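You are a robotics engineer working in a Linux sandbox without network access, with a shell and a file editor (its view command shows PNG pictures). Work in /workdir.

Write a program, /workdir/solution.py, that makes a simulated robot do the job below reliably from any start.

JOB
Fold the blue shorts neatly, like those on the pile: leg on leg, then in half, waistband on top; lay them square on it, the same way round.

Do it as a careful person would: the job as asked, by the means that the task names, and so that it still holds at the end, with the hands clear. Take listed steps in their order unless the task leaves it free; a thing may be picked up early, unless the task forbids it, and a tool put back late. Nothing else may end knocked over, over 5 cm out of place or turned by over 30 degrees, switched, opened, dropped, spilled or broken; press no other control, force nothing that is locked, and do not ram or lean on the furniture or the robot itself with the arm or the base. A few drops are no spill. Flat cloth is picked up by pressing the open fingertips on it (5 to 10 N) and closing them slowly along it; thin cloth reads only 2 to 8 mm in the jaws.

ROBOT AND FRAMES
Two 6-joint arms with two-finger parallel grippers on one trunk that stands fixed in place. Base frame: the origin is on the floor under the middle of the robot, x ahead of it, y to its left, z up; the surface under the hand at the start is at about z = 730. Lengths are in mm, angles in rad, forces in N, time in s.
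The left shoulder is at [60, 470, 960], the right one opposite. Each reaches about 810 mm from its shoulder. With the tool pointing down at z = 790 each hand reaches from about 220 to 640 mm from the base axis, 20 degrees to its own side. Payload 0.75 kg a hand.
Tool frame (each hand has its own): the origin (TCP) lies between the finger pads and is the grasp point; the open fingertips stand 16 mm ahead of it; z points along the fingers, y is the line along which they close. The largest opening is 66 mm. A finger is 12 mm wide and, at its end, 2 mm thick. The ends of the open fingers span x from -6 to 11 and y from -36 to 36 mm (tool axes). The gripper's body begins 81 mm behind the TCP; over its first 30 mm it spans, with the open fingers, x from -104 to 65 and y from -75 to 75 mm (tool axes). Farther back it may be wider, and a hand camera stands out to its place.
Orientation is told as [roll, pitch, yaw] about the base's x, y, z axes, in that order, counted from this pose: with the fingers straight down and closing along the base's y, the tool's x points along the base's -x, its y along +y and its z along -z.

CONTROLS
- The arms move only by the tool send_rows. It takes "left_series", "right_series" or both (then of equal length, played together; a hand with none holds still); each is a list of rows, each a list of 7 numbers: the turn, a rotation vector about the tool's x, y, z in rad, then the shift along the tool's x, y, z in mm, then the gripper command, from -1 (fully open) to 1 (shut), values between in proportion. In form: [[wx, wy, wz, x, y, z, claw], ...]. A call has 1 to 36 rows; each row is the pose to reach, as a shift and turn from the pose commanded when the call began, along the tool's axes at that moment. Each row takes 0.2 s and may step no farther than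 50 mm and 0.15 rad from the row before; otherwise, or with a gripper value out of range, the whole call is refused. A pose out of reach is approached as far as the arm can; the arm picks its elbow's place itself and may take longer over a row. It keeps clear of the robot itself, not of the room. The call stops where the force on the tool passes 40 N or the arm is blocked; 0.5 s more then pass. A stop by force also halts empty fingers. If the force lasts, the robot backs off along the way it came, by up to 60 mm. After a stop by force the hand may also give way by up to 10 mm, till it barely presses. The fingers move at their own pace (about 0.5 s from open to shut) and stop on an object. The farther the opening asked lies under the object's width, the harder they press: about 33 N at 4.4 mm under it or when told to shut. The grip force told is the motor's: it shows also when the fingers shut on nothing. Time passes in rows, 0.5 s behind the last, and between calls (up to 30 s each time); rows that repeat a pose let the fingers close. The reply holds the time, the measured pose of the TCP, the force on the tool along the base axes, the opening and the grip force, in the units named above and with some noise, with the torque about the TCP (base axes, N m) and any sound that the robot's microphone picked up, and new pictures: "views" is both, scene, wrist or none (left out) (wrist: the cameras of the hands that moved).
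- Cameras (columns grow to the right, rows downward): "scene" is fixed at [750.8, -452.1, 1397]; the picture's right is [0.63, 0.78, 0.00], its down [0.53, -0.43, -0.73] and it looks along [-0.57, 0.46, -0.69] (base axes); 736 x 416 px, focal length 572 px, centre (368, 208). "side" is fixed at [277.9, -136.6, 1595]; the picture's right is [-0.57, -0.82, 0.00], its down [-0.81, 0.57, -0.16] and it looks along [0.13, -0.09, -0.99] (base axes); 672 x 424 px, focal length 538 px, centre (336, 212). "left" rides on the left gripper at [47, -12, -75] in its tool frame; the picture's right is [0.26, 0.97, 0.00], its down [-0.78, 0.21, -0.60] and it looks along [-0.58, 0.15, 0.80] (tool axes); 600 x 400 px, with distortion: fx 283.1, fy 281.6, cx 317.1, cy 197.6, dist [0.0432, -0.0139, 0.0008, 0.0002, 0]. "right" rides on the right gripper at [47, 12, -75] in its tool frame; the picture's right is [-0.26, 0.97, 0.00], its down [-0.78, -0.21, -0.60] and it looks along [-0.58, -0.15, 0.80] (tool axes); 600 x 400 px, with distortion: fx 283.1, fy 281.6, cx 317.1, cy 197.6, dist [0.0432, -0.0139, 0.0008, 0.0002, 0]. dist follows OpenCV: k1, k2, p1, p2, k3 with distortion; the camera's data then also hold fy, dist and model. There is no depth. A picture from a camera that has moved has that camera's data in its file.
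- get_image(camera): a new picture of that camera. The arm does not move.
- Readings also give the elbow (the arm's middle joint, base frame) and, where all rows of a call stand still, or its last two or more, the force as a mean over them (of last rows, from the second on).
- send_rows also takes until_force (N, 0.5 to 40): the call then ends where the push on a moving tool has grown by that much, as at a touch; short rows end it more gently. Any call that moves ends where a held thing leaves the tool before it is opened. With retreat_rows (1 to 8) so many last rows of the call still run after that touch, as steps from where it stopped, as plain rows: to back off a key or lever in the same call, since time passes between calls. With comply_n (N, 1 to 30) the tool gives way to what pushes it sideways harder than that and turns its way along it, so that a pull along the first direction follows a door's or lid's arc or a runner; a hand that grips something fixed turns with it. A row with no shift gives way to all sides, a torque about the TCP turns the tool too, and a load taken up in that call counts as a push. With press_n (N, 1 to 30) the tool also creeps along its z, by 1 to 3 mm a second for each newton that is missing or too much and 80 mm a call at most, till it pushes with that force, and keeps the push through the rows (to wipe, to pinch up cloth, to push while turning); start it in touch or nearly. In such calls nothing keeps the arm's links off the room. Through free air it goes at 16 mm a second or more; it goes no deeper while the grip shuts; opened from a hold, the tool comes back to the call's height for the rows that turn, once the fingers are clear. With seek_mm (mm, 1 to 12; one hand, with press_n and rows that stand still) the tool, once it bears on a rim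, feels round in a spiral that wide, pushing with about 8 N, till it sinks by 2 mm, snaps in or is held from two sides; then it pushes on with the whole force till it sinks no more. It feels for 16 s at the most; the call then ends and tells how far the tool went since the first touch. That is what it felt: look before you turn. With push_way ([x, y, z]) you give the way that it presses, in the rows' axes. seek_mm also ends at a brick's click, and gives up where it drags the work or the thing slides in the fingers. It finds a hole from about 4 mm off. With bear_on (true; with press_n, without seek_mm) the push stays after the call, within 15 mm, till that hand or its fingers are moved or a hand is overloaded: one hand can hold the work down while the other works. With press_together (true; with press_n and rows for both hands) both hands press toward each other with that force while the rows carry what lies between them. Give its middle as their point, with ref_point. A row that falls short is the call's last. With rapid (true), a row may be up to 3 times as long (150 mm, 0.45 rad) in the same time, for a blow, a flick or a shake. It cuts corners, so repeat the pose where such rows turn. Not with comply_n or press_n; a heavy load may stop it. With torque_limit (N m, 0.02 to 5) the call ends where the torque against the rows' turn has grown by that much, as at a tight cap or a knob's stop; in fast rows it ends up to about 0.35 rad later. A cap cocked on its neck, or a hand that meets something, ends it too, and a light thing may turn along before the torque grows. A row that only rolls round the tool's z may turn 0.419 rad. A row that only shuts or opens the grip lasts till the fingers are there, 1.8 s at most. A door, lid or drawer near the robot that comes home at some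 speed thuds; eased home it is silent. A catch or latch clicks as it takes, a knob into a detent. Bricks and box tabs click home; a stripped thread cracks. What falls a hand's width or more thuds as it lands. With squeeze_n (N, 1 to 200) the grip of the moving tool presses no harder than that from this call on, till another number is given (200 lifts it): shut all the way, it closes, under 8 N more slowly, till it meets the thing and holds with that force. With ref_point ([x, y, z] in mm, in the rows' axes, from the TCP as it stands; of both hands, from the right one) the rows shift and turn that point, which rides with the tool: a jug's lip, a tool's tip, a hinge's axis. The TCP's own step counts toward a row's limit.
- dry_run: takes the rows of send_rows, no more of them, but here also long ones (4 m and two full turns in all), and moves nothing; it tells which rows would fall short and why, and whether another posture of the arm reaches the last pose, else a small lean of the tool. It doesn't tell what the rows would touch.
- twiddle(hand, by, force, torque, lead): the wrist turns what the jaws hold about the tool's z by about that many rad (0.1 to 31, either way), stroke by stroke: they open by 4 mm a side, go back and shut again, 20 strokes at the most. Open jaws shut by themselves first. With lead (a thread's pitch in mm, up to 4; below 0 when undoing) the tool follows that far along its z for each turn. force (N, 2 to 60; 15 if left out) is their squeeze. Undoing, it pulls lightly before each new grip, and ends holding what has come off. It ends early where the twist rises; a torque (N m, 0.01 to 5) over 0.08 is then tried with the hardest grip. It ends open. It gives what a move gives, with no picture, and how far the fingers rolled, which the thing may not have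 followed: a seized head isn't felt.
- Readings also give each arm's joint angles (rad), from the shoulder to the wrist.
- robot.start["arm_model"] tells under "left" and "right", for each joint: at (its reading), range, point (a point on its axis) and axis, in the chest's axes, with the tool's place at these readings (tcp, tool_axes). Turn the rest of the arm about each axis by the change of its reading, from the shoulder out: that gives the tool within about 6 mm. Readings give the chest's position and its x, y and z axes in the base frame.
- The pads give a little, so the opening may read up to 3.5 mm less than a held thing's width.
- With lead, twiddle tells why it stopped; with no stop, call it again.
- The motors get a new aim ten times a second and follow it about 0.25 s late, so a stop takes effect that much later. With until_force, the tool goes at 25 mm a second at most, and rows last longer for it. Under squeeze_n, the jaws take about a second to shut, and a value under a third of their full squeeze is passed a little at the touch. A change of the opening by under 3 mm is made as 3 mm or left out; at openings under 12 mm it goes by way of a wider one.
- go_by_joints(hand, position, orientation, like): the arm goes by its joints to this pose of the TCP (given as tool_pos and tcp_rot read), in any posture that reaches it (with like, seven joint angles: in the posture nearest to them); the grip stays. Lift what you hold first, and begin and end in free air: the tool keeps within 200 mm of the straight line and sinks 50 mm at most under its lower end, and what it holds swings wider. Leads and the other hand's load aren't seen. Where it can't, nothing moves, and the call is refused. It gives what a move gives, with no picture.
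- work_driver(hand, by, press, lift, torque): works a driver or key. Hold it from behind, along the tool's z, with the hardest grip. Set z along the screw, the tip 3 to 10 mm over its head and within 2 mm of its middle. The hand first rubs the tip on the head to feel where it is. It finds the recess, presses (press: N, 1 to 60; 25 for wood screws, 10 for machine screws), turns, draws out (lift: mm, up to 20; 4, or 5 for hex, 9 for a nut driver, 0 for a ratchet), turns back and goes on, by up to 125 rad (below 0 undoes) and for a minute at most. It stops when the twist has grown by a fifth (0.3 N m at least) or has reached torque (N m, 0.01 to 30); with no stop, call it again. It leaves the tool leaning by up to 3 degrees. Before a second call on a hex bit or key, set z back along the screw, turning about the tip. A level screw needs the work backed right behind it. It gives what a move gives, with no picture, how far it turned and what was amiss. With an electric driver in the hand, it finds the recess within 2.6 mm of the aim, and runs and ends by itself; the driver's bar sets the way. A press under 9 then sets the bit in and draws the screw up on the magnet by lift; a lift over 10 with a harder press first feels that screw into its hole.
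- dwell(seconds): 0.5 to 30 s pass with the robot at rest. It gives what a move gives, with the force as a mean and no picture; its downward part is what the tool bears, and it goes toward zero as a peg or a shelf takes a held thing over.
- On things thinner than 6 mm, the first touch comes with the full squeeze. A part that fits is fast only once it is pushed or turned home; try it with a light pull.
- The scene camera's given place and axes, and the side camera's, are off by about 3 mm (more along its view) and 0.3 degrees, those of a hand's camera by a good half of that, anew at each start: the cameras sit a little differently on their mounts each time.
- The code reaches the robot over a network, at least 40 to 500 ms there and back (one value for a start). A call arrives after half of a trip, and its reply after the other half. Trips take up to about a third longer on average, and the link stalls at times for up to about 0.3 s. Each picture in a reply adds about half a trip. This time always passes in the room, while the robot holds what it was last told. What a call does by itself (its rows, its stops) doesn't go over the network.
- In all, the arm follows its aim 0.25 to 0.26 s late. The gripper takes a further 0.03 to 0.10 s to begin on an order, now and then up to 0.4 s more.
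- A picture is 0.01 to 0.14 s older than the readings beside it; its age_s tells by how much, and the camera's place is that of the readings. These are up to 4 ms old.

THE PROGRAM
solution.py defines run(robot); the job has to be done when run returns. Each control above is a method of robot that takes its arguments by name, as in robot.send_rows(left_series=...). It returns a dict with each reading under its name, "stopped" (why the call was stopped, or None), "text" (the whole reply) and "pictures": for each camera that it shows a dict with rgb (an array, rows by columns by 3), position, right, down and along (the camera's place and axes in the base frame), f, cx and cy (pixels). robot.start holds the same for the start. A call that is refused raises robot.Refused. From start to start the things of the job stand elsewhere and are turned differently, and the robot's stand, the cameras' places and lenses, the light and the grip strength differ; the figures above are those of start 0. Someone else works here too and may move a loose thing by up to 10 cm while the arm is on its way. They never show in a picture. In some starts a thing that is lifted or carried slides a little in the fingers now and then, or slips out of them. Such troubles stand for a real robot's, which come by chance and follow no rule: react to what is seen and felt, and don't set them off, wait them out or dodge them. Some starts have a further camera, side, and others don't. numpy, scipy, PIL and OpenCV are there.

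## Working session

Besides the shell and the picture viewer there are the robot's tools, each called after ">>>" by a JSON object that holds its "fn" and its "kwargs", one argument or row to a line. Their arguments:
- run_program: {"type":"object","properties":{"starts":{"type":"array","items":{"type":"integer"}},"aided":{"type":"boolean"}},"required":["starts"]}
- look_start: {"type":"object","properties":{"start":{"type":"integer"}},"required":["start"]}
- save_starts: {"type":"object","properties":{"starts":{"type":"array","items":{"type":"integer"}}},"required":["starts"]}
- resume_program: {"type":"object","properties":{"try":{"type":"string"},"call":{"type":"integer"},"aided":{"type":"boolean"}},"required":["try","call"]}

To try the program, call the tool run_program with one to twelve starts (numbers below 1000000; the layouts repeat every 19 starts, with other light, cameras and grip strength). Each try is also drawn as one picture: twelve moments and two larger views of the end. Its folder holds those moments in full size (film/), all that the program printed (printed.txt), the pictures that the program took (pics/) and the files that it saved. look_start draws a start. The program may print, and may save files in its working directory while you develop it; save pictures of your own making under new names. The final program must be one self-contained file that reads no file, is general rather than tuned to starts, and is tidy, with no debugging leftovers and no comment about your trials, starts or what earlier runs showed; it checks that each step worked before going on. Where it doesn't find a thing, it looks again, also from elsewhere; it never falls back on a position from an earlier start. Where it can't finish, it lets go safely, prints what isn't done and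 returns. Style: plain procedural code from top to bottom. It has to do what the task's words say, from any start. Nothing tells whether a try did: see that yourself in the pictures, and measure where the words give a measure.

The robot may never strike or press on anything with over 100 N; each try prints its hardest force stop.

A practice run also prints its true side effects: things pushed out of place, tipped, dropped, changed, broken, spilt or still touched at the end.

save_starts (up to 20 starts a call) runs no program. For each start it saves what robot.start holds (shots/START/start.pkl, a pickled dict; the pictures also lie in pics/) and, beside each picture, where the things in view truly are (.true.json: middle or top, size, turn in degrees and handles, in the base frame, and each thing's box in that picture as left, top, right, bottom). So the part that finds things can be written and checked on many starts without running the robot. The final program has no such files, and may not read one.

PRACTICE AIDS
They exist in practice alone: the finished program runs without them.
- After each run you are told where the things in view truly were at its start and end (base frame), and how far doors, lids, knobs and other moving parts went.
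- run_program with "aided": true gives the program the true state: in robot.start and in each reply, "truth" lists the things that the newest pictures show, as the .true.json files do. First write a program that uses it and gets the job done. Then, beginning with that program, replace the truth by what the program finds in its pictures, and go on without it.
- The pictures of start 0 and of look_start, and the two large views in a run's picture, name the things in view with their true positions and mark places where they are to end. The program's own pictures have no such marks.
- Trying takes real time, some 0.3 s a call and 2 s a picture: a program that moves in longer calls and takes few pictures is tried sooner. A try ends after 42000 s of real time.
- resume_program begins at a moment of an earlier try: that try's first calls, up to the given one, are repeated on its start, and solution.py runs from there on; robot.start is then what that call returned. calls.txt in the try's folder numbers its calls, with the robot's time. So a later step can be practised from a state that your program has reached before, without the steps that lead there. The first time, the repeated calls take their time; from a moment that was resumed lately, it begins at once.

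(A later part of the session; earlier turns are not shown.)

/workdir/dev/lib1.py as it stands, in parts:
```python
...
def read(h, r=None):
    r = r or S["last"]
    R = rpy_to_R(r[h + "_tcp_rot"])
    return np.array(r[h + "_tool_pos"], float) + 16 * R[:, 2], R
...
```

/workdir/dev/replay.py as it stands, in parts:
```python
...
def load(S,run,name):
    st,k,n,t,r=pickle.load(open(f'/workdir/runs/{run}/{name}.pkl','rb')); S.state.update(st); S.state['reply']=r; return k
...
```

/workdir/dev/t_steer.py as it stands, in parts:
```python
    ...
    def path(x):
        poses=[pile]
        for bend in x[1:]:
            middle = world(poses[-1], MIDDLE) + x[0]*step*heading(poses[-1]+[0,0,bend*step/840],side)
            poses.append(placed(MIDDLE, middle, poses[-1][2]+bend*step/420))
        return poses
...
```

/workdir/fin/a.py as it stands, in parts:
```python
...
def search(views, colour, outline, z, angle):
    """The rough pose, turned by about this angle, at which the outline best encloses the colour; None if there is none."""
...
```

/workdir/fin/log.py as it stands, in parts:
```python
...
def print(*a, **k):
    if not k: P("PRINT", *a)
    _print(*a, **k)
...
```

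View /workdir/pics/s.png

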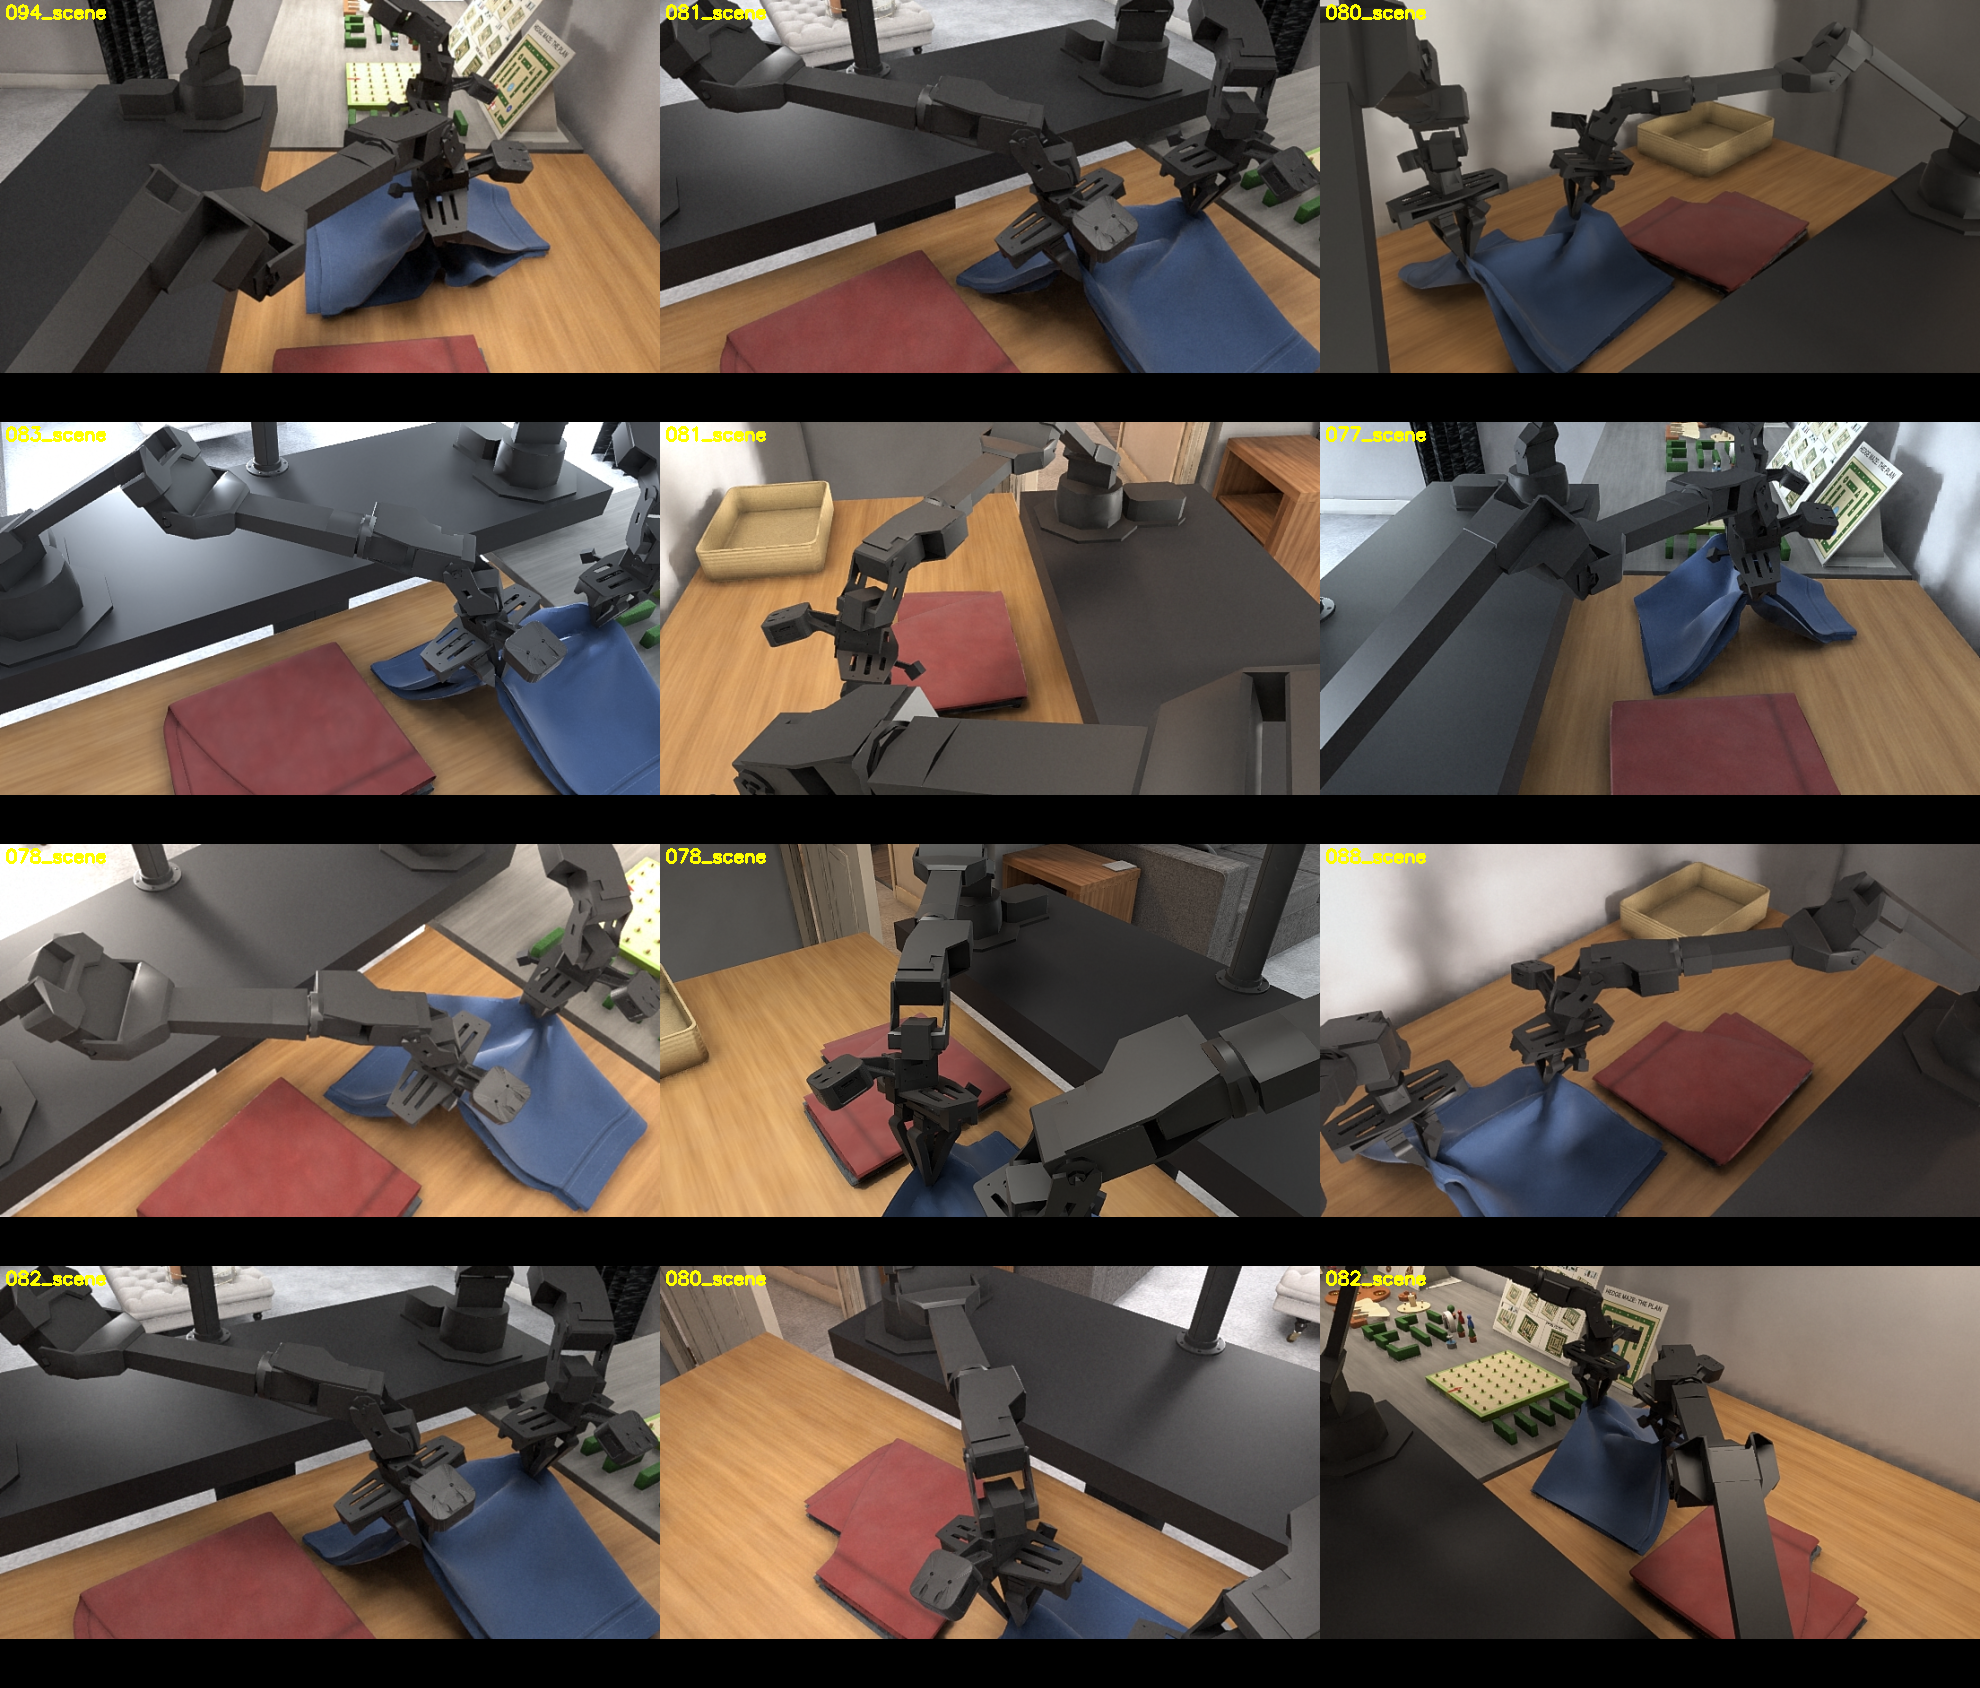

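```bash
cd /workdir; python - <<'E'
import glob,re,ast,numpy as np,os
A=[];B=[]
for d in sorted(glob.glob('runs/039_start*')+glob.glob('runs/040_start*')+glob.glob('runs/042_start*')):
    L=[dict(ast.literal_eval(l[5:])) for l in open(d+'/log.txt') if l.startswith('OVER')]
    L=[o for o in L if len(o)==4]
    if not L: continue
    f=lambda o:[o[k] for k in('near','far','left','right')]
    print(os.path.basename(d),[f(o) for o in L]); 
    if os.path.basename(d) not in('040_start214','040_start220','042_start213'): A.append(f(L[0])); B.append(f(L[-1]))
for X in (A,B):
    X=np.array(X); X=np.c_[X,X[:,0]+X[:,1],X[:,2]+X[:,3]]; print(X.mean(0).round(1),X.std(0).round(1),X.min(0),X.max(0))
E
cat dev/t_push.py; python - <<'E'
import pickle,glob,json
print(json.dumps(json.load(open(glob.glob('/workdir/shots/*/pics/*scene*.true.json')[0])),indent=0)[:2500].replace('\n',' '))
E
```

```text
039_start190 [[2, 3, 2, -15]]
039_start192 [[4, -6, -5, 9]]
039_start193 [[3, 8, -5, -7]]
039_start194 [[5, 8, 1, -14]]
039_start196 [[-1, 2, 5, -12]]
039_start198 [[4, 4, -11, 7]]
039_start203 [[3, -1, -4, 5]]
039_start205 [[0, 14, 1, -20], [0, 9, -6, 0]]
039_start206 [[4, 0, -8, -14], [-2, 3, -2, -2]]
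039_start207 [[0, -4, -11, 5]]
039_start208 [[6, 3, -3, -6]]
040_start209 [[-2, 4, -10, -8], [-3, 7, -4, -2]]
040_start210 [[9, 2, -9, 1]]
040_start211 [[-7, 7, -3, 2]]
040_start214 [[22, 3, 29, -24]]
040_start216 [[8, 0, 4, -14]]
040_start218 [[3, -2, -7, 7]]
040_start219 [[4, 14, -15, 6]]
040_start220 [[-6, 15, 21, 7]]
040_start221 [[7, 12, -2, -9]]
040_start222 [[3, -2, 1, 9]]
040_start223 [[2, 3, -1, -7]]
040_start226 [[8, -10, -2, -8]]
042_start192 [[0, -6, 8, -15]]
042_start196 [[4, -9, 3, -8]]
042_start203 [[-5, 6, 1, -6]]
042_start210 [[18, 12, -4, 7]]
042_start212 [[-8, 7, -11, -6], [-12, 9, -7, 2]]
042_start213 [[4, 14, 29, -23]]
042_start215 [[1, 3, -5, -14], [-1, 3, 0, -3]]
042_start217 [[7, 2, -7, 7]]
042_start220 [[-5, 8, -7, -7], [-7, 10, -5, 2]]
042_start224 [[-6, 11, -4, -15], [-9, 11, 3, -9]]
042_start225 [[-6, 11, -6, 0]]
[ 2.1  3.4 -3.7 -4.5  5.5 -8.2] [5.4 6.4 5.3 8.7 7.6 7.5] [ -8 -10 -15 -20  -6 -22] [18 14  8  9 30 10]
[ 1.5  3.5 -2.9 -2.2  5.  -5.1] [6.  6.3 5.  7.6 7.6 5.1] [-12 -10 -15 -15  -6 -13] [18 14  8  9 30 10]
import sys,re,glob,os,ast,numpy as np
for d in sorted(glob.glob('/workdir/runs/0*_start*')):
    r=int(os.path.basename(d)[:3])
    if r<int(sys.argv[1]) or not os.path.exists(d+'/log.txt'): continue
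    L=open(d+'/log.txt').read().split('\n'); T={}; zs=[]; s=os.path.basename(d); 
    for l in L:
        m=re.search(r'T folded (red|grey) +(\[.*\]) (\S+)',l)
        if m: T[m.group(1)]=np.array(ast.literal_eval(m.group(2)))[:2]
        m=re.search(r'push_along.*\| r \[([^\]]*)\] d=\[([^\]]*)\].*Fz=(\S+)',l)
        if m: zs.append(m.group(1).split()[2]+('!' if abs(float(m.group(3)))>7 else ''))
        if l.startswith('STROKE'):
            s+=f" | s{l.split()[2]} {'>'.join(zs[:-1])} {(T['red']-T['grey']).astype(int) if len(T)==2 else ''}"; zs=[]
    if '|' in s: print(s)
{ "time_s": 0.0, "things": [ { "name": "blue shorts", "centre": [ 428.0, -60.0, 733.0 ], "corners": [ [ 190.0, 257.0, 736.0 ], [ 190.0, -377.0, 736.0 ], [ 670.0, -258.0, 737.0 ], [ 669.0, 135.0, 740.0 ] ], "top_z": 748.0, "own_corners": [ [ 190.0, 257.0, 736.0 ], [ 190.0, -377.0, 736.0 ], [ 670.0, -258.0, 737.0 ], [ 669.0, 135.0, 740.0 ] ], "lies_open": 1.0, "neck": [ 670.0, -60.0, 732.0 ], "box": [ 81, 181, 623, 416 ] }, { "name": "folded red shorts", "centre": [ 404.0, -567.0, 754.0 ], "size": [ 317.0, 278.0, 16.0 ], "yaw": -91.0, "tilt": 0, "foot_top_z": [ 746.0, 762.0 ], "box": [ 0, 148, 179, 318 ] } ] }
```

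```bash
cd /workdir; for r in 039 040 042; do echo == $r; for d in runs/${r}_start*; do echo -n "$(basename $d) "; grep "push_along" $d/log.txt | python3 -c "
import sys,re
o=[]
for l in sys.stdin:
    m=re.search(r'\| r \[\s*(\S+)\s+(\S+)\s+(\S+)\].*Fz=(\S+)',l)
    if not m: continue
    z=int(m.group(3))
    o.append('|' if z>800 else f'{z-730}({float(m.group(4)):.0f})')
print(' '.join(o))"; done; done
```

```text
== 039
039_start190 14(2) 4(-0) 11(-1) -2(-3) 6(-4) 8(-4) | 28(2) 17(2) -1(-2) 2(-4) 6(-4) | 13(2) 10(1) -1(-1) 2(-4) 4(-6) | 28(3) 17(2) 4(2) 3(-3) 3(-0) |
039_start192 24(2) 14(3) 3(3) 3(-0) 3(-4) | 21(3) 16(3) 3(0) 4(3) 8(1) | 6(3) -1(-1) 8(-2) 7(-2) 8(-2) 9(-3) | 24(3) 16(2) 2(-3) 5(-2) 10(-1) |
039_start193 19(3) 15(2) 2(3) 3(-2) 3(-4) | 25(3) 16(3) 8(10) 8(11) 8(14) | 6(2) 12(2) 6(7) 6(7) 7(7) | 15(3) 13(2) 0(0) 0(-4) 5(-5) |
039_start194 23(2) 16(2) 4(4) 4(-1) 4(-1) | 20(3) 14(3) 3(5) 4(-1) 8(3) | 8(3) 13(2) 2(4) 2(-1) 3(-4) | 24(2) 15(2) 3(2) 3(-3) 5(-4) |
039_start196 22(3) 15(3) 4(3) 4(-0) 5(-1) | 19(3) 12(3) 4(5) 5(1) 6(2) | 4(3) 1(1) 2(-3) 13(-2) 11(0) 11(-0) 12(1) | 20(2) 5(-5) 6(-5) 8(-4) |
039_start198 21(2) 15(3) 3(3) 3(0) 3(-3) | 17(3) 17(2) 11(10) 11(17) 11(20) | 5(2) 13(2) 0(5) 1(0) 3(-2) | 23(2) 15(3) 1(-1) 4(-4) 5(-5) |
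039_start203 18(2) 14(2) 4(2) 4(2) 4(0) | 22(2) 12(2) 3(0) 3(0) 3(-1) | 7(3) 11(2) 13(2) 1(2) 1(1) 2(-4) | 26(2) 16(2) 2(-0) 3(-5) 5(-2) |
039_start204 22(3) 5(2) 5(0) 5(-1) | 24(2) 16(2) 5(5) 5(2) 4(4) | 8(4) 5(5) 4(4) 4(1) 4(0) | 19(3) 15(3) 5(5) 6(0) 9(2) |
039_start205 20(3) 14(2) 0(0) 1(-5) 6(-4) | 28(3) 15(4) 1(2) 1(-1) 2(-6) | 11(3) 1(-0) 7(-1) 5(-1) 5(-4) 7(-6) | 24(2) 18(2) 6(2) 6(1) 6(5) |
039_start206 23(3) 13(2) 1(4) 1(2) 1(-5) | 25(2) 16(2) 1(-0) 0(-3) 2(-5) | 12(3) 14(2) 5(8) 4(5) 5(3) | 20(2) 14(3) -2(-2) 1(-4) 3(-2) |
039_start207 22(2) 8(-3) 6(-5) 5(-3) | 23(2) 15(2) 9(10) 9(12) 9(15) | 5(2) 3(0) -1(4) 0(0) 4(-4) | 25(3) 16(2) 0(-1) 4(-3) 6(-4) |
039_start208 20(2) 14(2) 2(2) 1(-2) 4(-3) | 24(2) 16(3) 1(-0) 1(-5) 4(-4) | 5(2) 2(-0) 0(2) -1(-4) 4(-4) | 26(1) 16(2) -1(-3) 3(-4) 4(-5) |
== 040
040_start209 11(2) 4(-1) 9(-0) -1(0) 0(-5) 10(-4) | 31(4) 18(2) 1(-1) 2(-2) 6(-4) | 13(2) 0(-0) 1(-2) 4(-5) | 25(2) 15(3) 6(3) 9(2) 9(4) |
040_start210 18(2) 14(2) 3(2) 3(-6) 6(-3) | 20(3) 16(3) 10(10) 11(14) 10(19) | 8(2) 1(3) 1(-2) 9(-2) 15(2) 16(5) 17(14) | 17(16) 17(18) 17(21) 17(25) 19(2) | 17(8) 17(17) 17(30) 18(0) |
040_start211 17(2) 15(3) 3(-1) 3(-3) 6(-4) | 22(3) 13(2) 3(-0) 3(-4) 3(-3) | 10(2) 12(2) -1(0) 2(-3) 7(-5) | 23(2) 17(2) 6(3) 6(3) 7(1) |
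040_start214 17(2) 4(0) 3(-1) 6(-4) | 23(2) 15(3) 3(2) 3(-2) 3(-3) | 7(3) 1(1) 5(-2) 1(-2) 4(-5) 9(-5) | 26(2) 18(2) 2(-0) 2(-5) 6(-5) |
040_start216 17(2) 2(-3) 2(-3) 5(-4) | 25(2) 16(2) 2(1) 2(-3) 3(-4) | 10(3) 9(1) 1(3) 1(-2) 3(-3) | 26(3) 17(1) 0(0) 1(-4) 4(-3) |
040_start218 18(3) 15(2) 6(-1) 6(-1) 6(0) | 17(2) 14(2) 6(9) 6(6) 6(12) | 3(2) 11(1) 3(8) 3(6) 3(4) | 18(2) 13(2) 3(6) 3(2) 3(-1) |
040_start219 22(2) 15(2) 5(5) 5(2) 5(-1) | 16(2) 14(2) 4(10) 5(4) 8(2) | 8(3) 11(2) 2(6) 2(3) 3(0) | 23(2) 13(2) 3(4) 3(1) 3(-2) |
040_start220 23(3) 16(3) 1(1) 1(-2) 2(-5) | 24(2) 16(3) 2(-0) 2(-2) 4(-5) | 4(3) 0(6) 1(0) 1(-4) | 22(2) 13(1) 1(0) 1(-5) 5(-6) |
040_start221 25(2) 15(2) 7(7) 7(8) 6(8) | 14(3) 6(7) 6(7) 5(10) | 6(2) 13(2) 7(1) 3(8) 3(4) 4(1) | 18(3) 4(1) 4(-2) 9(-2) |
040_start222 21(3) 15(2) 6(-1) 6(5) 6(4) | 17(2) 13(3) 6(5) 6(7) 6(3) | 2(4) 14(2) 9(2) 3(7) 3(6) 3(1) | 19(3) 14(2) 4(5) 4(2) 4(-0) |
040_start223 18(3) 15(2) 3(5) 3(4) 3(-0) | 24(4) 15(2) 2(3) 3(0) 2(-4) | 5(2) 13(3) 0(5) 0(-1) 1(-5) | 26(3) 16(3) 1(0) 1(-2) 4(-4) |
040_start226 20(2) 13(3) 4(3) 4(-2) 4(-1) | 19(2) 15(2) 4(2) 4(2) 7(2) | 8(3) 13(1) 3(5) 3(4) 2(-1) | 22(2) 15(3) 2(3) 2(-1) 5(-4) |
== 042
042_start192 23(3) 3(4) 3(5) 3(2) | 17(3) 4(6) 4(15) 4(18) | 8(2) 0(5) 1(0) 2(-3) | 21(2) 1(2) 2(1) 2(0) |
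042_start196 20(2) 4(5) 4(5) 4(4) | 13(2) 4(2) 4(9) 4(21) | 7(2) 2(7) 2(4) 2(4) | 17(3) 2(5) 2(4) 3(3) |
042_start203 25(2) 4(6) 4(7) 4(5) | 16(2) 4(14) 3(11) 3(3) | 3(3) 1(8) 1(5) 1(1) | 17(2) 2(6) 2(6) 2(4) |
042_start210 19(3) 3(8) 3(4) 2(-0) | 15(3) 2(8) 3(3) 4(2) | 11(3) 1(5) 2(2) 1(2) | 18(2) 1(5) 1(3) 1(2) |
042_start212 20(2) 3(6) 3(4) 3(1) | 17(3) 3(11) 3(1) 3(4) | 11(3) 1(5) 1(3) 1(-0) | 21(2) 1(5) 1(3) 2(-0) |
042_start213 24(2) 3(5) 3(4) 3(3) | 15(3) 4(3) 3(15) 3(1) | 6(4) 3(6) 4(6) 4(5) | 15(2) 5(8) 5(9) 5(12) |
042_start214 
042_start215 22(2) 4(3) 4(-0) 4(2) | 13(3) 4(6) 4(16) 4(7) | 13(2) 2(6) 2(4) 2(2) | 17(2) 2(5) 2(4) 2(4) |
042_start217 18(2) 3(2) 3(3) 3(-2) | 16(3) 4(10) 3(5) 3(4) | 4(3) 0(4) 0(3) 1(-1) | 19(2) 1(4) 1(2) 1(0) |
042_start220 22(2) 1(5) 2(4) 1(1) | 18(3) 2(8) 2(7) 2(1) | 9(1) 1(5) 0(2) 1(-2) | 23(2) 7(12) 6(12) 6(14) |
042_start224 21(2) 3(4) 3(5) 3(4) | 15(3) 3(10) 4(5) 3(10) | 16(3) 2(8) 2(5) 2(3) | 19(2) 2(7) 2(4) 2(5) |
042_start225 22(2) 2(3) 2(4) 2(3) | 20(3) 8(13) 8(20) 8(24) | 4(2) 1(6) 0(2) 0(-2) | 21(3) 6(11) 7(17) 6(19) |
```

```bash
cd /workdir; for d in runs/02[6-9]* runs/03[0-8]* runs/041*; do [ -f $d/log.txt ] && echo "$d $(stat -c %y $d/log.txt | cut -c6-19) $(grep -o 'real=[0-9]*' $d/log.txt | tail -1) $(head -1 $d/log.txt | cut -c1-110)"; done | grep -v "VARIANT -1\|{}" | head -40; cat dev/build.py; cat fin/mock.py
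```

```text
runs/028_start10 12-30 00:07:18 real=1814 VARIANT {'src': '027_start10', 'DRAPE': [[252, 252], [238, 175], [140, 125], [60, 75], [25, 60], [0, 16]]}
runs/029_start10 12-30 00:14:58 real=374 VARIANT {'src': '027_start10', 'DRAPE': [[252, 252], [238, 175], [150, 150], [85, 115], [48, 92], [18, 48], [0
runs/031_start193 12-30 01:44:13 real=1719 VARIANT {'src': '030_start193', 'stage': 'measured', 'code': 'x1.py', 'GO': [14, 22], 'SL': [205, -55], 'SR': 
runs/032_start193 12-30 01:57:36 real=347 VARIANT {'src': '030_start193', 'stage': 'measured', 'code': 'x1.py', 'GO': [28, 44], 'SL': [205, -55], 'SR': 
runs/033_start193 12-30 02:03:44 real=308 VARIANT {'src': '030_start193', 'stage': 'measured', 'code': 'x1.py', 'GO': [40, 40], 'SL': [150, -55], 'SR': 
runs/034_start193 12-30 02:10:48 real=217 VARIANT {'src': '030_start193', 'stage': 'measured', 'code': 'x1.py', 'GO': [28, 44], 'SL': [215, -34], 'SR': 
runs/036_start206 12-30 03:51:09 real=1573 VARIANT {'src': '035_start206', 'stage': 'fetched', 'code': 'x2.py', 'FOLD_GRIPS': [[46.0, -16], [54.0, 10], [
runs/037_start206 12-30 04:14:36 real=661 VARIANT {'src': '035_start206', 'stage': 'fetched', 'code': 'x3.py', 'BESIDE': [9]}
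runs/038_start206 12-30 04:31:16 real=733 VARIANT {'src': '035_start206', 'stage': 'fetched', 'code': 'x3.py', 'BESIDE': [-12]}
runs/041_start214 12-30 09:50:40 real=2357 VARIANT {'src': '040_start214', 'stage': 'held', 'code': 'x4.py', 'STEPWISE': True}
import sys, pickle
K={tuple(round(v) for v in pickle.load(open(f'/workdir/shots/{i}/start.pkl','rb'))['left_tool_pos']):i for i in range(19)}
s=''.join(open(f).read() for f in sys.argv[1:]).replace('{KEYS}',repr(K))
open('/workdir/solution.py','w').write(s); compile(s,'s','exec')
# kinematic stand-in: checks row limits, reach and exceptions only
import sys, pickle, numpy as np, importlib.util, os, json
os.chdir('/tmp')
from scipy.spatial.transform import Rotation as R
VERBOSE=os.environ.get('V')
np.seterr(all='ignore')
class Bot:
    class Refused(Exception): pass
    def __init__(s,k):
        s.start=pickle.load(open(f'/workdir/shots/{k}/start.pkl','rb')); s.r=dict(s.start); s.t=0; s.seen=set(); s.n=0
        s.p={h:(np.array(s.start[h+'_tool_pos']),R.from_euler('xyz',s.start[h+'_tcp_rot']).as_matrix()@S.FINGERS_DOWN) for h in S.HANDS}
    def get_image(s,camera): return {}
    def send_rows(s,views=None,**k):
        r=dict(s.r); s.n+=1; r.pop('pictures',None); f=sys._getframe(1); names=[]
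        while f and f.f_code.co_name!='run': names.append(f.f_code.co_name); f=f.f_back
        tag='<'.join(n for n in names if n not in('call','play','move','carry','wrapped','go_to'))
        for h in S.HANDS:
            rows=k.get(h+'_series')
            if not rows: continue
            assert len(rows)<=36; p,Q=s.p[h]; prev=np.zeros(7); worst=(99,None)
            for w in np.array(rows):
                assert np.linalg.norm(w[3:6]-prev[3:6])<=50,(h,w,prev,tag); assert (R.from_rotvec(w[:3])*R.from_rotvec(prev[:3]).inv()).magnitude()<=.15,(h,w,prev,tag); prev=w
                p2,Q2=p+Q@w[3:6],Q@R.from_rotvec(w[:3]).as_matrix(); tip=p2+16*Q2[:,2]; m=S.spare_reach(h,tip,Q2)
                yaw=(np.arctan2(-Q2[1,0],-Q2[0,0])-S.bearing(h,tip)+np.pi)%(2*np.pi)-np.pi
                if abs(yaw)>2.85: m=-99
                if m<worst[0]: worst=(m,tip.round(),round(yaw,2),round(np.degrees(np.arccos(min(-Q2[2,2],1)))))
            if worst[0]<(15 if 'press_n' in k else 6): print('  reach',h,round(worst[0]),*worst[1:],tag)
            s.p[h]=(p2,Q2); r[h+'_tool_pos']=p2.tolist(); r[h+'_tcp_rot']=R.from_matrix(Q2@S.FINGERS_DOWN).as_euler('xyz').tolist(); r[h+'_grip_width']=max(6,33*(1-w[6])); r[h+'_force']=[0,0,9]; n=len(rows)
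        tips=[s.p[h][0] for h in S.HANDS]
        if np.linalg.norm(tips[0]-tips[1])<180: print('  close',tips[0].round(),tips[1].round(),tag)
        s.t+=0.2*n+0.9; r['t']=s.t; s.r=r; return r
PILES={0:(492,-614,4),1:(361,-463,-3),2:(383,-641,0),3:(404,-567,-1),4:(373,-480,2),5:(383,-555,-1),6:(362,-573,0),7:(412,-569,-10),8:(382,-509,4),9:(406,-462,3),12:(453,-583,-1),13:(397,-630,-9),14:(451,-621,-8),15:(398,-656,-1),16:(431,-660,3),18:(396,-591,-10)}
PILES.update({10:(400,-520,0),11:(400,-560,0),17:(420,-600,0)})
def fake(S,k):
    T=[t for t in json.load(open(f'/workdir/shots/{k}/pics/000_side.true.json'))['things'] if t['name']=='blue shorts'][0]; c=np.array(T['own_corners'])[:,:2]
    x,y,a=PILES[k]; cur={'blue':np.r_[(c[0]+c[1])/2,np.arctan2(*(c[0]-c[1])[::-1])-np.pi/2],'red':S.placed((139,-158.5),(x,y),np.radians(a))}; home=cur['red']
    def survey(robot): S.state['cast']={c:(0,0) for c in S.state['cameras']}; [S.shoot(robot,*q) for q in (S.ROUND,S.HIGH_ROUND)]; return cur['blue'],cur['red']
    def shoot(robot,*posts):
        for p in posts: S.go_to(robot,p,hold=2)
    S.shoot=shoot; S.survey=survey; S.look=lambda robot,*p:S.shoot(robot,*p) or []
    slide=S.slide
    def slide2(robot,o,poses,*a): slide(robot,o,poses,*a); cur['blue']=poses[-1]+1e-3
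    S.slide=slide2; push=S.push_along
    def push2(robot,poses,side):
        push(robot,poses,side); cur['red']=poses[-1]+np.random.randn(3)*[3,2,0.02]
        VERBOSE and print('push',side,[round(p[2]*57.3) for p in poses],poses[-1][:2].round(),(S.world(poses[-1],S.MIDDLE)-S.world(home,S.MIDDLE)).round(),round(home[2]*57.3))
    S.push_along=push2
    def locate(robot,post,colour,outline,*a): S.shoot(robot,post); return cur['red' if outline is S.FOLDED else 'blue']
    S.locate=locate; S.mismatch=lambda *a:0; S.offset_seen=lambda *a:np.zeros(2); S.overhangs=lambda *a:dict(near=0,far=0,left=-8,right=-15)
    def far_half(v,g): cur['blue']=g; return g
    S.last_views=lambda:[]; S.evidence=lambda *a:-np.ones((2,2)); S.pile_beneath=lambda v,p:p; S.far_half=far_half
for k in map(int,sys.argv[1:]):
    open('log.txt','w'); sp=importlib.util.spec_from_file_location('s','/workdir/solution.py'); S=importlib.util.module_from_spec(sp); sp.loader.exec_module(S)
    fake(S,k); b=Bot(k); S.run(b); print(k,'ok',round(b.t),b.n)
```

```bash
cd /workdir; cat > dev/t_pinch2.py <<'E'
import sys,re,glob,os,ast,numpy as np
rows=[]
for d in sorted(glob.glob('/workdir/runs/0*_start*')):
    r=int(os.path.basename(d)[:3])
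    if r<int(sys.argv[1]) or not os.path.exists(d+'/log.txt'): continue
    L=open(d+'/log.txt').read().split('\n')
    cur=None; ev=[]
    for l in L:
        m=re.search(r'T blue shorts (\[\[.*\]\])',l)
        if m:
            cur=np.array(ast.literal_eval(m.group(1)))
            if ev: ev[-1][1]=cur
        if re.match(r'\[\d+\]',l): ev.append([l,cur])
    def hh(l,h):
        m=re.search(r'\| '+h+r' \[([^\]]*)\] d=\[([^\]]*)\] tilt=(\d+) roll=(\S+) Fz=(\S+) w=(\S+)',l); return m
    for i,(l,c) in enumerate(ev):
        if 'shut<pinch<'+sys.argv[2] in l:
            for h in sys.argv[3]:
                m=hh(l,h)
                if not m: continue
                j=i-1
                while not hh(ev[j][0],h): j-=1
                t=hh(ev[j][0],h); k=j
                while 'touch' in ev[k][0] or not hh(ev[k][0],h): k-=1
                a=hh(ev[k][0],h); b=ev[i-1][1]
                after=[hh(e[0],h).group(6) for e in ev[i+1:i+6] if hh(e[0],h)]
                diff=f"{b[0,1]-b[1,1]:3d} {b[3,1]-b[2,1]:3d}" if b is not None else ''
                rows.append((float(t.group(5)),f"{os.path.basename(d):13s} {h} air {a.group(5):4s} touch z {t.group(1).split()[2]} Fz {t.group(5):5s} tilt {t.group(3):2s} roll {t.group(4):5s} diff {diff} shut z {m.group(1).split()[2]} Fz {m.group(5):5s} w {m.group(6):7s} {after}"))
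for _,s in sorted(rows): print(s)
E
python dev/t_pinch2.py 30 lift_fold r
```

```text
042_start225  r air 3.3  touch z 738 Fz 5.0   tilt 48 roll 5.2   diff  18   6 shut z 738 Fz 12.5  w 6.5/16  ['6.2/16', '6.2/16', '6.2/16', '6.0/16', '6.0/15']
040_start222  r air 2.9  touch z 738 Fz 5.1   tilt 41 roll 5.4   diff   5  -3 shut z 738 Fz 11.5  w 6.5/20  ['6.0/18', '6.1/19', '6.0/19', '6.0/20', '6.0/19']
035_start203  r air 3.5  touch z 737 Fz 5.4   tilt 50 roll 3.9   diff   6   5 shut z 737 Fz 14.2  w 4.5/33  ['4.0/33', '4.0/33', '50.0/0', '66.0/0', '66.0/0']
042_start215  r air 2.2  touch z 739 Fz 5.4   tilt 42 roll 5.5   diff  -4  -1 shut z 740 Fz 13.2  w 7.2/15  ['6.8/14', '6.8/14', '6.8/14', '6.8/15', '6.8/15']
035_start206  r air 3.8  touch z 736 Fz 5.5   tilt 41 roll 4.4   diff  -7  -7 shut z 737 Fz 12.4  w 8.9/25  ['8.6/25', '8.6/25', '8.6/25', '8.6/26', '8.6/25']
039_start208  r air 3.0  touch z 737 Fz 5.5   tilt 47 roll 5.4   diff   2   5 shut z 738 Fz 11.0  w 9.0/20  ['8.6/19', '8.6/18', '8.6/18', '8.6/18', '8.2/18']
040_start221  r air 3.4  touch z 741 Fz 5.5   tilt 48 roll 5.5   diff   1   0 shut z 741 Fz 12.2  w 7.7/31  ['7.0/30', '7.0/30', '7.0/30', '6.6/28', '6.6/28']
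042_start210  r air 3.1  touch z 739 Fz 5.5   tilt 48 roll 5.8   diff  -7   1 shut z 740 Fz 11.9  w 6.1/15  ['4.2/33', '4.2/33', '4.2/34', '4.0/33', '4.0/33']
039_start193  r air 4.0  touch z 736 Fz 5.6   tilt 43 roll 5.3   diff   5  -1 shut z 737 Fz 11.6  w 7.2/16  ['7.0/15', '7.0/15', '7.0/14', '6.9/15', '6.7/15']
042_start220  r air 3.1  touch z 737 Fz 5.6   tilt 42 roll 5.6   diff   0   2 shut z 738 Fz 11.1  w 7.2/16  ['6.8/15', '7.0/15', '6.8/15', '6.8/14', '6.8/14']
039_start194  r air 3.3  touch z 740 Fz 5.7   tilt 47 roll 5.2   diff   3   5 shut z 740 Fz 11.2  w 7.8/20  ['6.8/16', '6.8/17', '6.8/16', '6.7/16', '6.7/16']
039_start196  r air 3.6  touch z 740 Fz 5.7   tilt 48 roll 5.5   diff  -7  -1 shut z 740 Fz 11.9  w 5.3/9   ['2.8/33', '2.8/32', '50.0/0', '64.1/0', '55.7/0']
042_start196  r air 3.9  touch z 738 Fz 5.7   tilt 38 roll 5.6   diff   5   1 shut z 738 Fz 11.4  w 7.7/12  ['7.1/11', '7.1/11', '7.1/10', '7.0/10', '7.0/11']
042_start212  r air 3.1  touch z 738 Fz 5.7   tilt 48 roll 5.5   diff  17   9 shut z 738 Fz 13.0  w 6.6/18  ['6.6/18', '6.6/17', '6.3/18', '6.3/17', '6.3/18']
040_start211  r air 2.8  touch z 736 Fz 5.9   tilt 39 roll 5.5   diff   4   5 shut z 736 Fz 10.0  w 8.7/18  ['8.1/17', '8.1/17', '8.1/17', '8.1/16', '8.1/16']
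042_start224  r air 3.5  touch z 740 Fz 5.9   tilt 47 roll 5.4   diff   9   1 shut z 741 Fz 12.3  w 7.8/11  ['7.4/9', '7.4/10', '7.4/10', '7.4/9', '7.4/10']
035_start190  r air 3.6  touch z 736 Fz 6.0   tilt 41 roll 5.1   diff   2   0 shut z 738 Fz 11.6  w 3.9/10  ['3.6/9', '3.6/9', '49.8/0', '65.8/0', '55.7/0']
035_start195  r air 3.2  touch z 739 Fz 6.0   tilt 44 roll 5.4   diff  -3   7 shut z 740 Fz 10.9  w 8.6/19  ['7.6/15', '7.6/15', '7.6/15', '7.2/13', '7.2/14']
040_start226  r air 2.7  touch z 741 Fz 6.0   tilt 48 roll 5.5   diff   2   1 shut z 741 Fz 11.2  w 8.6/18  ['7.3/14', '7.3/13', '7.3/13', '7.3/13', '7.3/13']
040_start209  r air 2.6  touch z 737 Fz 6.1   tilt 47 roll 5.3   diff   8   5 shut z 738 Fz 11.7  w 8.3/18  ['7.4/16', '7.4/16', '7.4/15', '7.1/15', '7.1/14']
042_start213  r air 3.3  touch z 738 Fz 6.1   tilt 36 roll 9.4   diff   0   4 shut z 737 Fz 8.9   w 3.0/33  ['2.7/33', '13.8/0', '50.2/0', '65.9/0', '52.1/0']
039_start203  r air 2.3  touch z 734 Fz 6.2   tilt 29 roll 5.6   diff   6   6 shut z 734 Fz 10.7  w 7.5/16  ['7.0/14', '7.0/14', '7.0/14', '7.0/13', '7.0/14']
030_start204  r air 3.3  touch z 737 Fz 6.4   tilt 31 roll 5.4   diff  -1  -7 shut z 738 Fz 9.7   w 3.5/10  ['2.7/7', '2.7/8', '50.3/0', '65.9/0', '53.8/0']
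040_start223  r air 2.4  touch z 737 Fz 6.4   tilt 41 roll 5.2   diff   3   1 shut z 737 Fz 10.3  w 8.9/17  ['8.9/17', '8.9/16', '8.9/17', '8.5/16', '8.5/16']
035_start201  r air 2.5  touch z 740 Fz 6.5   tilt 43 roll 5.3   diff  -2   0 shut z 741 Fz 11.9  w 6.3/22  ['6.3/21', '6.3/21', '5.9/22', '5.9/21', '5.9/21']
036_start206  r air 2.5  touch z 735 Fz 6.5   tilt 33 roll 4.0   diff  -5  -5 shut z 736 Fz 12.2  w 2.9/31  ['2.6/31', '2.6/32', '50.2/0', '66.0/0', '58.8/0']
035_start190  r air 3.0  touch z 737 Fz 6.6   tilt 35 roll 8.9   diff   2   3 shut z 736 Fz 8.6   w 6.7/15  ['4.2/30', '4.2/30', '50.1/0', '64.1/0', '61.0/0']
035_start207  r air 2.5  touch z 737 Fz 6.6   tilt 36 roll 9.6   diff   2   6 shut z 736 Fz 9.4   w 9.3/32  ['9.0/30', '9.0/31', '9.0/31', '8.6/30', '9.0/31']
030_start205  r air 3.1  touch z 736 Fz 6.9   tilt 44 roll 5.2   diff   7   7 shut z 736 Fz 11.9  w 6.5/19  ['6.5/18', '6.5/18', '6.5/18', '6.5/18', '6.5/19']
040_start210  r air 2.6  touch z 739 Fz 6.9   tilt 35 roll 9.4   diff   1   0 shut z 738 Fz 11.4  w 7.8/30  ['7.5/29', '7.5/30', '7.5/30', '7.4/28', '7.4/29']
030_start194  r air 3.4  touch z 740 Fz 7.1   tilt 46 roll 5.3   diff   0  -3 shut z 740 Fz 12.1  w 8.7/31  ['8.6/30', '8.6/30', '8.6/30', '8.6/30', '8.6/30']
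030_start193  r air 3.7  touch z 736 Fz 7.4   tilt 43 roll 5.2   diff  -1  -3 shut z 737 Fz 11.6  w 8.5/16  ['8.2/14', '8.2/14', '8.2/14', '7.4/13', '7.4/12']
030_start196  r air 3.2  touch z 738 Fz 7.4   tilt 35 roll 5.3   diff  -5  -3 shut z 738 Fz 10.8  w 6.8/28  ['6.6/27', '6.6/27', '6.5/27', '6.4/26', '6.4/26']
035_start200  r air 3.1  touch z 736 Fz 7.6   tilt 44 roll 5.3   diff   0  -1 shut z 737 Fz 11.6  w 7.0/26  ['6.6/26', '6.6/26', '6.6/26', '6.5/25', '6.5/25']
037_start206  r air 2.6  touch z 736 Fz 7.7   tilt 35 roll 5.5   diff   1   5 shut z 736 Fz 11.0  w 7.9/31  ['7.4/28', '7.2/28', '7.2/28', '7.2/29']
035_start202  r air 3.7  touch z 737 Fz 7.8   tilt 35 roll 5.3   diff   6   7 shut z 737 Fz 10.4  w 8.4/23  ['8.1/22', '8.1/21', '8.1/22', '7.8/21', '7.8/22']
035_start203  r air 2.9  touch z 734 Fz 7.8   tilt 33 roll 5.0   diff   8   5 shut z 735 Fz 11.8  w 7.8/19  ['50.0/0', '64.0/0', '61.0/0', '61.0/0']
039_start190  r air 3.5  touch z 736 Fz 7.8   tilt 43 roll 5.2   diff   3   1 shut z 737 Fz 10.0  w 9.0/17  ['8.7/17', '8.7/18', '8.7/17', '7.6/14', '7.6/14']
039_start196  r air 2.9  touch z 740 Fz 7.8   tilt 40 roll 8.7   diff  -5  -2 shut z 739 Fz 8.4   w 5.2/7   ['4.0/3', '4.0/3', '4.1/4', '4.0/4', '2.9/33']
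039_start205  r air 3.3  touch z 736 Fz 7.8   tilt 40 roll 5.4   diff   4   9 shut z 737 Fz 9.5   w 7.5/17  ['7.2/18', '7.2/18', '7.2/17', '7.2/18', '7.0/17']
040_start219  r air 2.0  touch z 738 Fz 8.0   tilt 34 roll 5.5   diff   2   0 shut z 739 Fz 10.8  w 8.4/32  ['8.0/30', '8.0/30', '6.6/25', '6.3/25', '6.3/24']
035_start203  r air 2.2  touch z 734 Fz 8.3   tilt 29 roll 5.7   diff  11   3 shut z 734 Fz 9.7   w 4.2/33  ['4.0/33', '4.0/33', '49.8/0', '65.8/0', '55.8/0']
039_start206  r air 3.7  touch z 737 Fz 8.3   tilt 47 roll 5.4   diff  13   1 shut z 737 Fz 12.3  w 7.9/12  ['7.4/11', '7.4/10', '7.4/11', '7.4/10', '7.4/10']
030_start198  r air 2.8  touch z 736 Fz 8.5   tilt 34 roll 5.5   diff   3   0 shut z 737 Fz 9.6   w 6.8/21  ['6.8/20', '6.8/21', '6.5/20', '6.5/20', '6.5/20']
035_start199  r air 2.4  touch z 739 Fz 8.5   tilt 39 roll 8.6   diff  -4 -13 shut z 739 Fz 8.7   w 6.9/16  ['6.7/15', '6.7/15', '6.7/15', '6.4/14', '6.4/14']
042_start217  r air 2.6  touch z 736 Fz 8.5   tilt 38 roll 5.6   diff   5   3 shut z 736 Fz 10.2  w 8.3/32  ['7.1/30', '7.1/30', '7.1/29', '7.1/29', '7.1/30']
035_start199  r air 2.1  touch z 737 Fz 8.6   tilt 36 roll 5.6   diff  -3 -15 shut z 738 Fz 10.2  w 4.2/33  ['3.9/34', '3.9/33', '50.5/0', '65.7/0', '53.6/0']
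040_start216  r air 2.4  touch z 738 Fz 8.6   tilt 41 roll 5.3   diff  -9  -1 shut z 740 Fz 10.8  w 9.4/24  ['9.0/23', '9.0/23', '9.0/23', '8.6/22', '8.6/22']
042_start203  r air 2.7  touch z 734 Fz 8.9   tilt 32 roll 5.5   diff   9   4 shut z 735 Fz 10.5  w 8.2/14  ['7.5/11', '7.8/12', '7.8/11', '7.8/11', '7.5/12']
036_start206  r air 3.4  touch z 737 Fz 9.1   tilt 44 roll 4.9   diff  -1  -2 shut z 739 Fz 12.5  w 4.3/17  ['3.8/31', '3.8/31', '49.9/0', '63.8/0']
039_start192  r air 2.1  touch z 737 Fz 9.3   tilt 46 roll 5.6   diff  -6   0 shut z 738 Fz 12.0  w 3.4/29  ['3.1/29', '3.1/29', '3.1/28', '2.7/29', '2.7/29']
042_start192  r air 2.3  touch z 737 Fz 9.3   tilt 47 roll 5.5   diff  -1   1 shut z 738 Fz 12.4  w 8.2/15  ['7.8/15', '7.8/15', '7.8/15', '7.8/14', '7.8/14']
040_start214  r air 3.5  touch z 737 Fz 9.4   tilt 36 roll 5.2   diff   1   2 shut z 738 Fz 11.4  w 3.1/33  ['3.1/33', '3.1/32', '3.1/33', '2.8/33', '2.8/33']
040_start220  r air 1.0  touch z 736 Fz 9.9   tilt 34 roll 5.5   diff -10  -3 shut z 737 Fz 10.2  w 8.8/21  ['8.4/20', '8.4/20', '8.2/19', '8.0/19', '8.0/19']
042_start213  r air 3.5  touch z 739 Fz 10.2  tilt 40 roll 9.5   diff   2   6 shut z 738 Fz 6.7   w 6.8/22  ['6.2/20', '5.9/20', '6.2/20', '2.4/32', '2.4/33']
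038_start206  r air 2.8  touch z 742 Fz 10.6  tilt 41 roll 10.4  diff  -1   5 shut z 739 Fz 13.0  w 4.3/31  ['3.8/31', '3.8/31', '3.8/31', '3.8/31']
035_start190  r air 3.2  touch z 740 Fz 10.8  tilt 48 roll 9.8   diff   1   4 shut z 738 Fz 9.1   w 6.7/20  ['65.0/0', '65.0/0', '64.7/0', '65.0/0']
036_start206  r air 3.7  touch z 742 Fz 10.8  tilt 46 roll 10.4  diff  -1   5 shut z 739 Fz 13.1  w 3.6/31  ['3.4/31', '3.4/30', '50.4/0', '63.6/0', '55.4/0']
039_start198  r air 2.8  touch z 737 Fz 11.0  tilt 39 roll 5.5   diff  -2  -5 shut z 737 Fz 11.7  w 9.1/28  ['7.6/24', '7.6/24', '7.2/24', '7.2/23', '7.2/23']
035_start192  r air 3.7  touch z 738 Fz 12.0  tilt 47 roll 5.8   diff   5   2 shut z 738 Fz 11.9  w 8.5/20  ['7.8/19', '7.8/18', '7.8/18', '7.8/18', '7.8/18']
035_start191  r air 3.1  touch z 739 Fz 12.3  tilt 47 roll 5.5   diff -10  -1 shut z 740 Fz 13.1  w 8.3/20  ['8.2/20', '8.2/20', '7.9/20', '7.8/19', '7.8/19']
035_start197  r air 2.8  touch z 739 Fz 12.6  tilt 45 roll 5.8   diff  -3  -1 shut z 739 Fz 12.6  w 7.3/14  ['7.0/13', '7.0/13', '7.0/13', '7.0/14', '7.0/14']
039_start207  r air 2.2  touch z 736 Fz 12.8  tilt 43 roll 5.7   diff  -2   2 shut z 736 Fz 13.0  w 8.6/32  ['8.3/32', '8.3/32', '8.3/32', '8.3/32', '8.3/32']
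040_start218  r air 2.8  touch z 739 Fz 12.9  tilt 42 roll 5.6   diff   4   2 shut z 741 Fz 12.6  w 7.0/10  ['6.6/9', '6.6/8', '6.6/8', '5.9/6', '4.2/31']
030_start204  r air 4.1  touch z 739 Fz 13.8  tilt 47 roll 4.7   diff  -5  -4 shut z 740 Fz 12.6  w 7.0/16  ['7.0/15', '7.0/15', '7.0/16', '6.6/16', '6.6/15']
```

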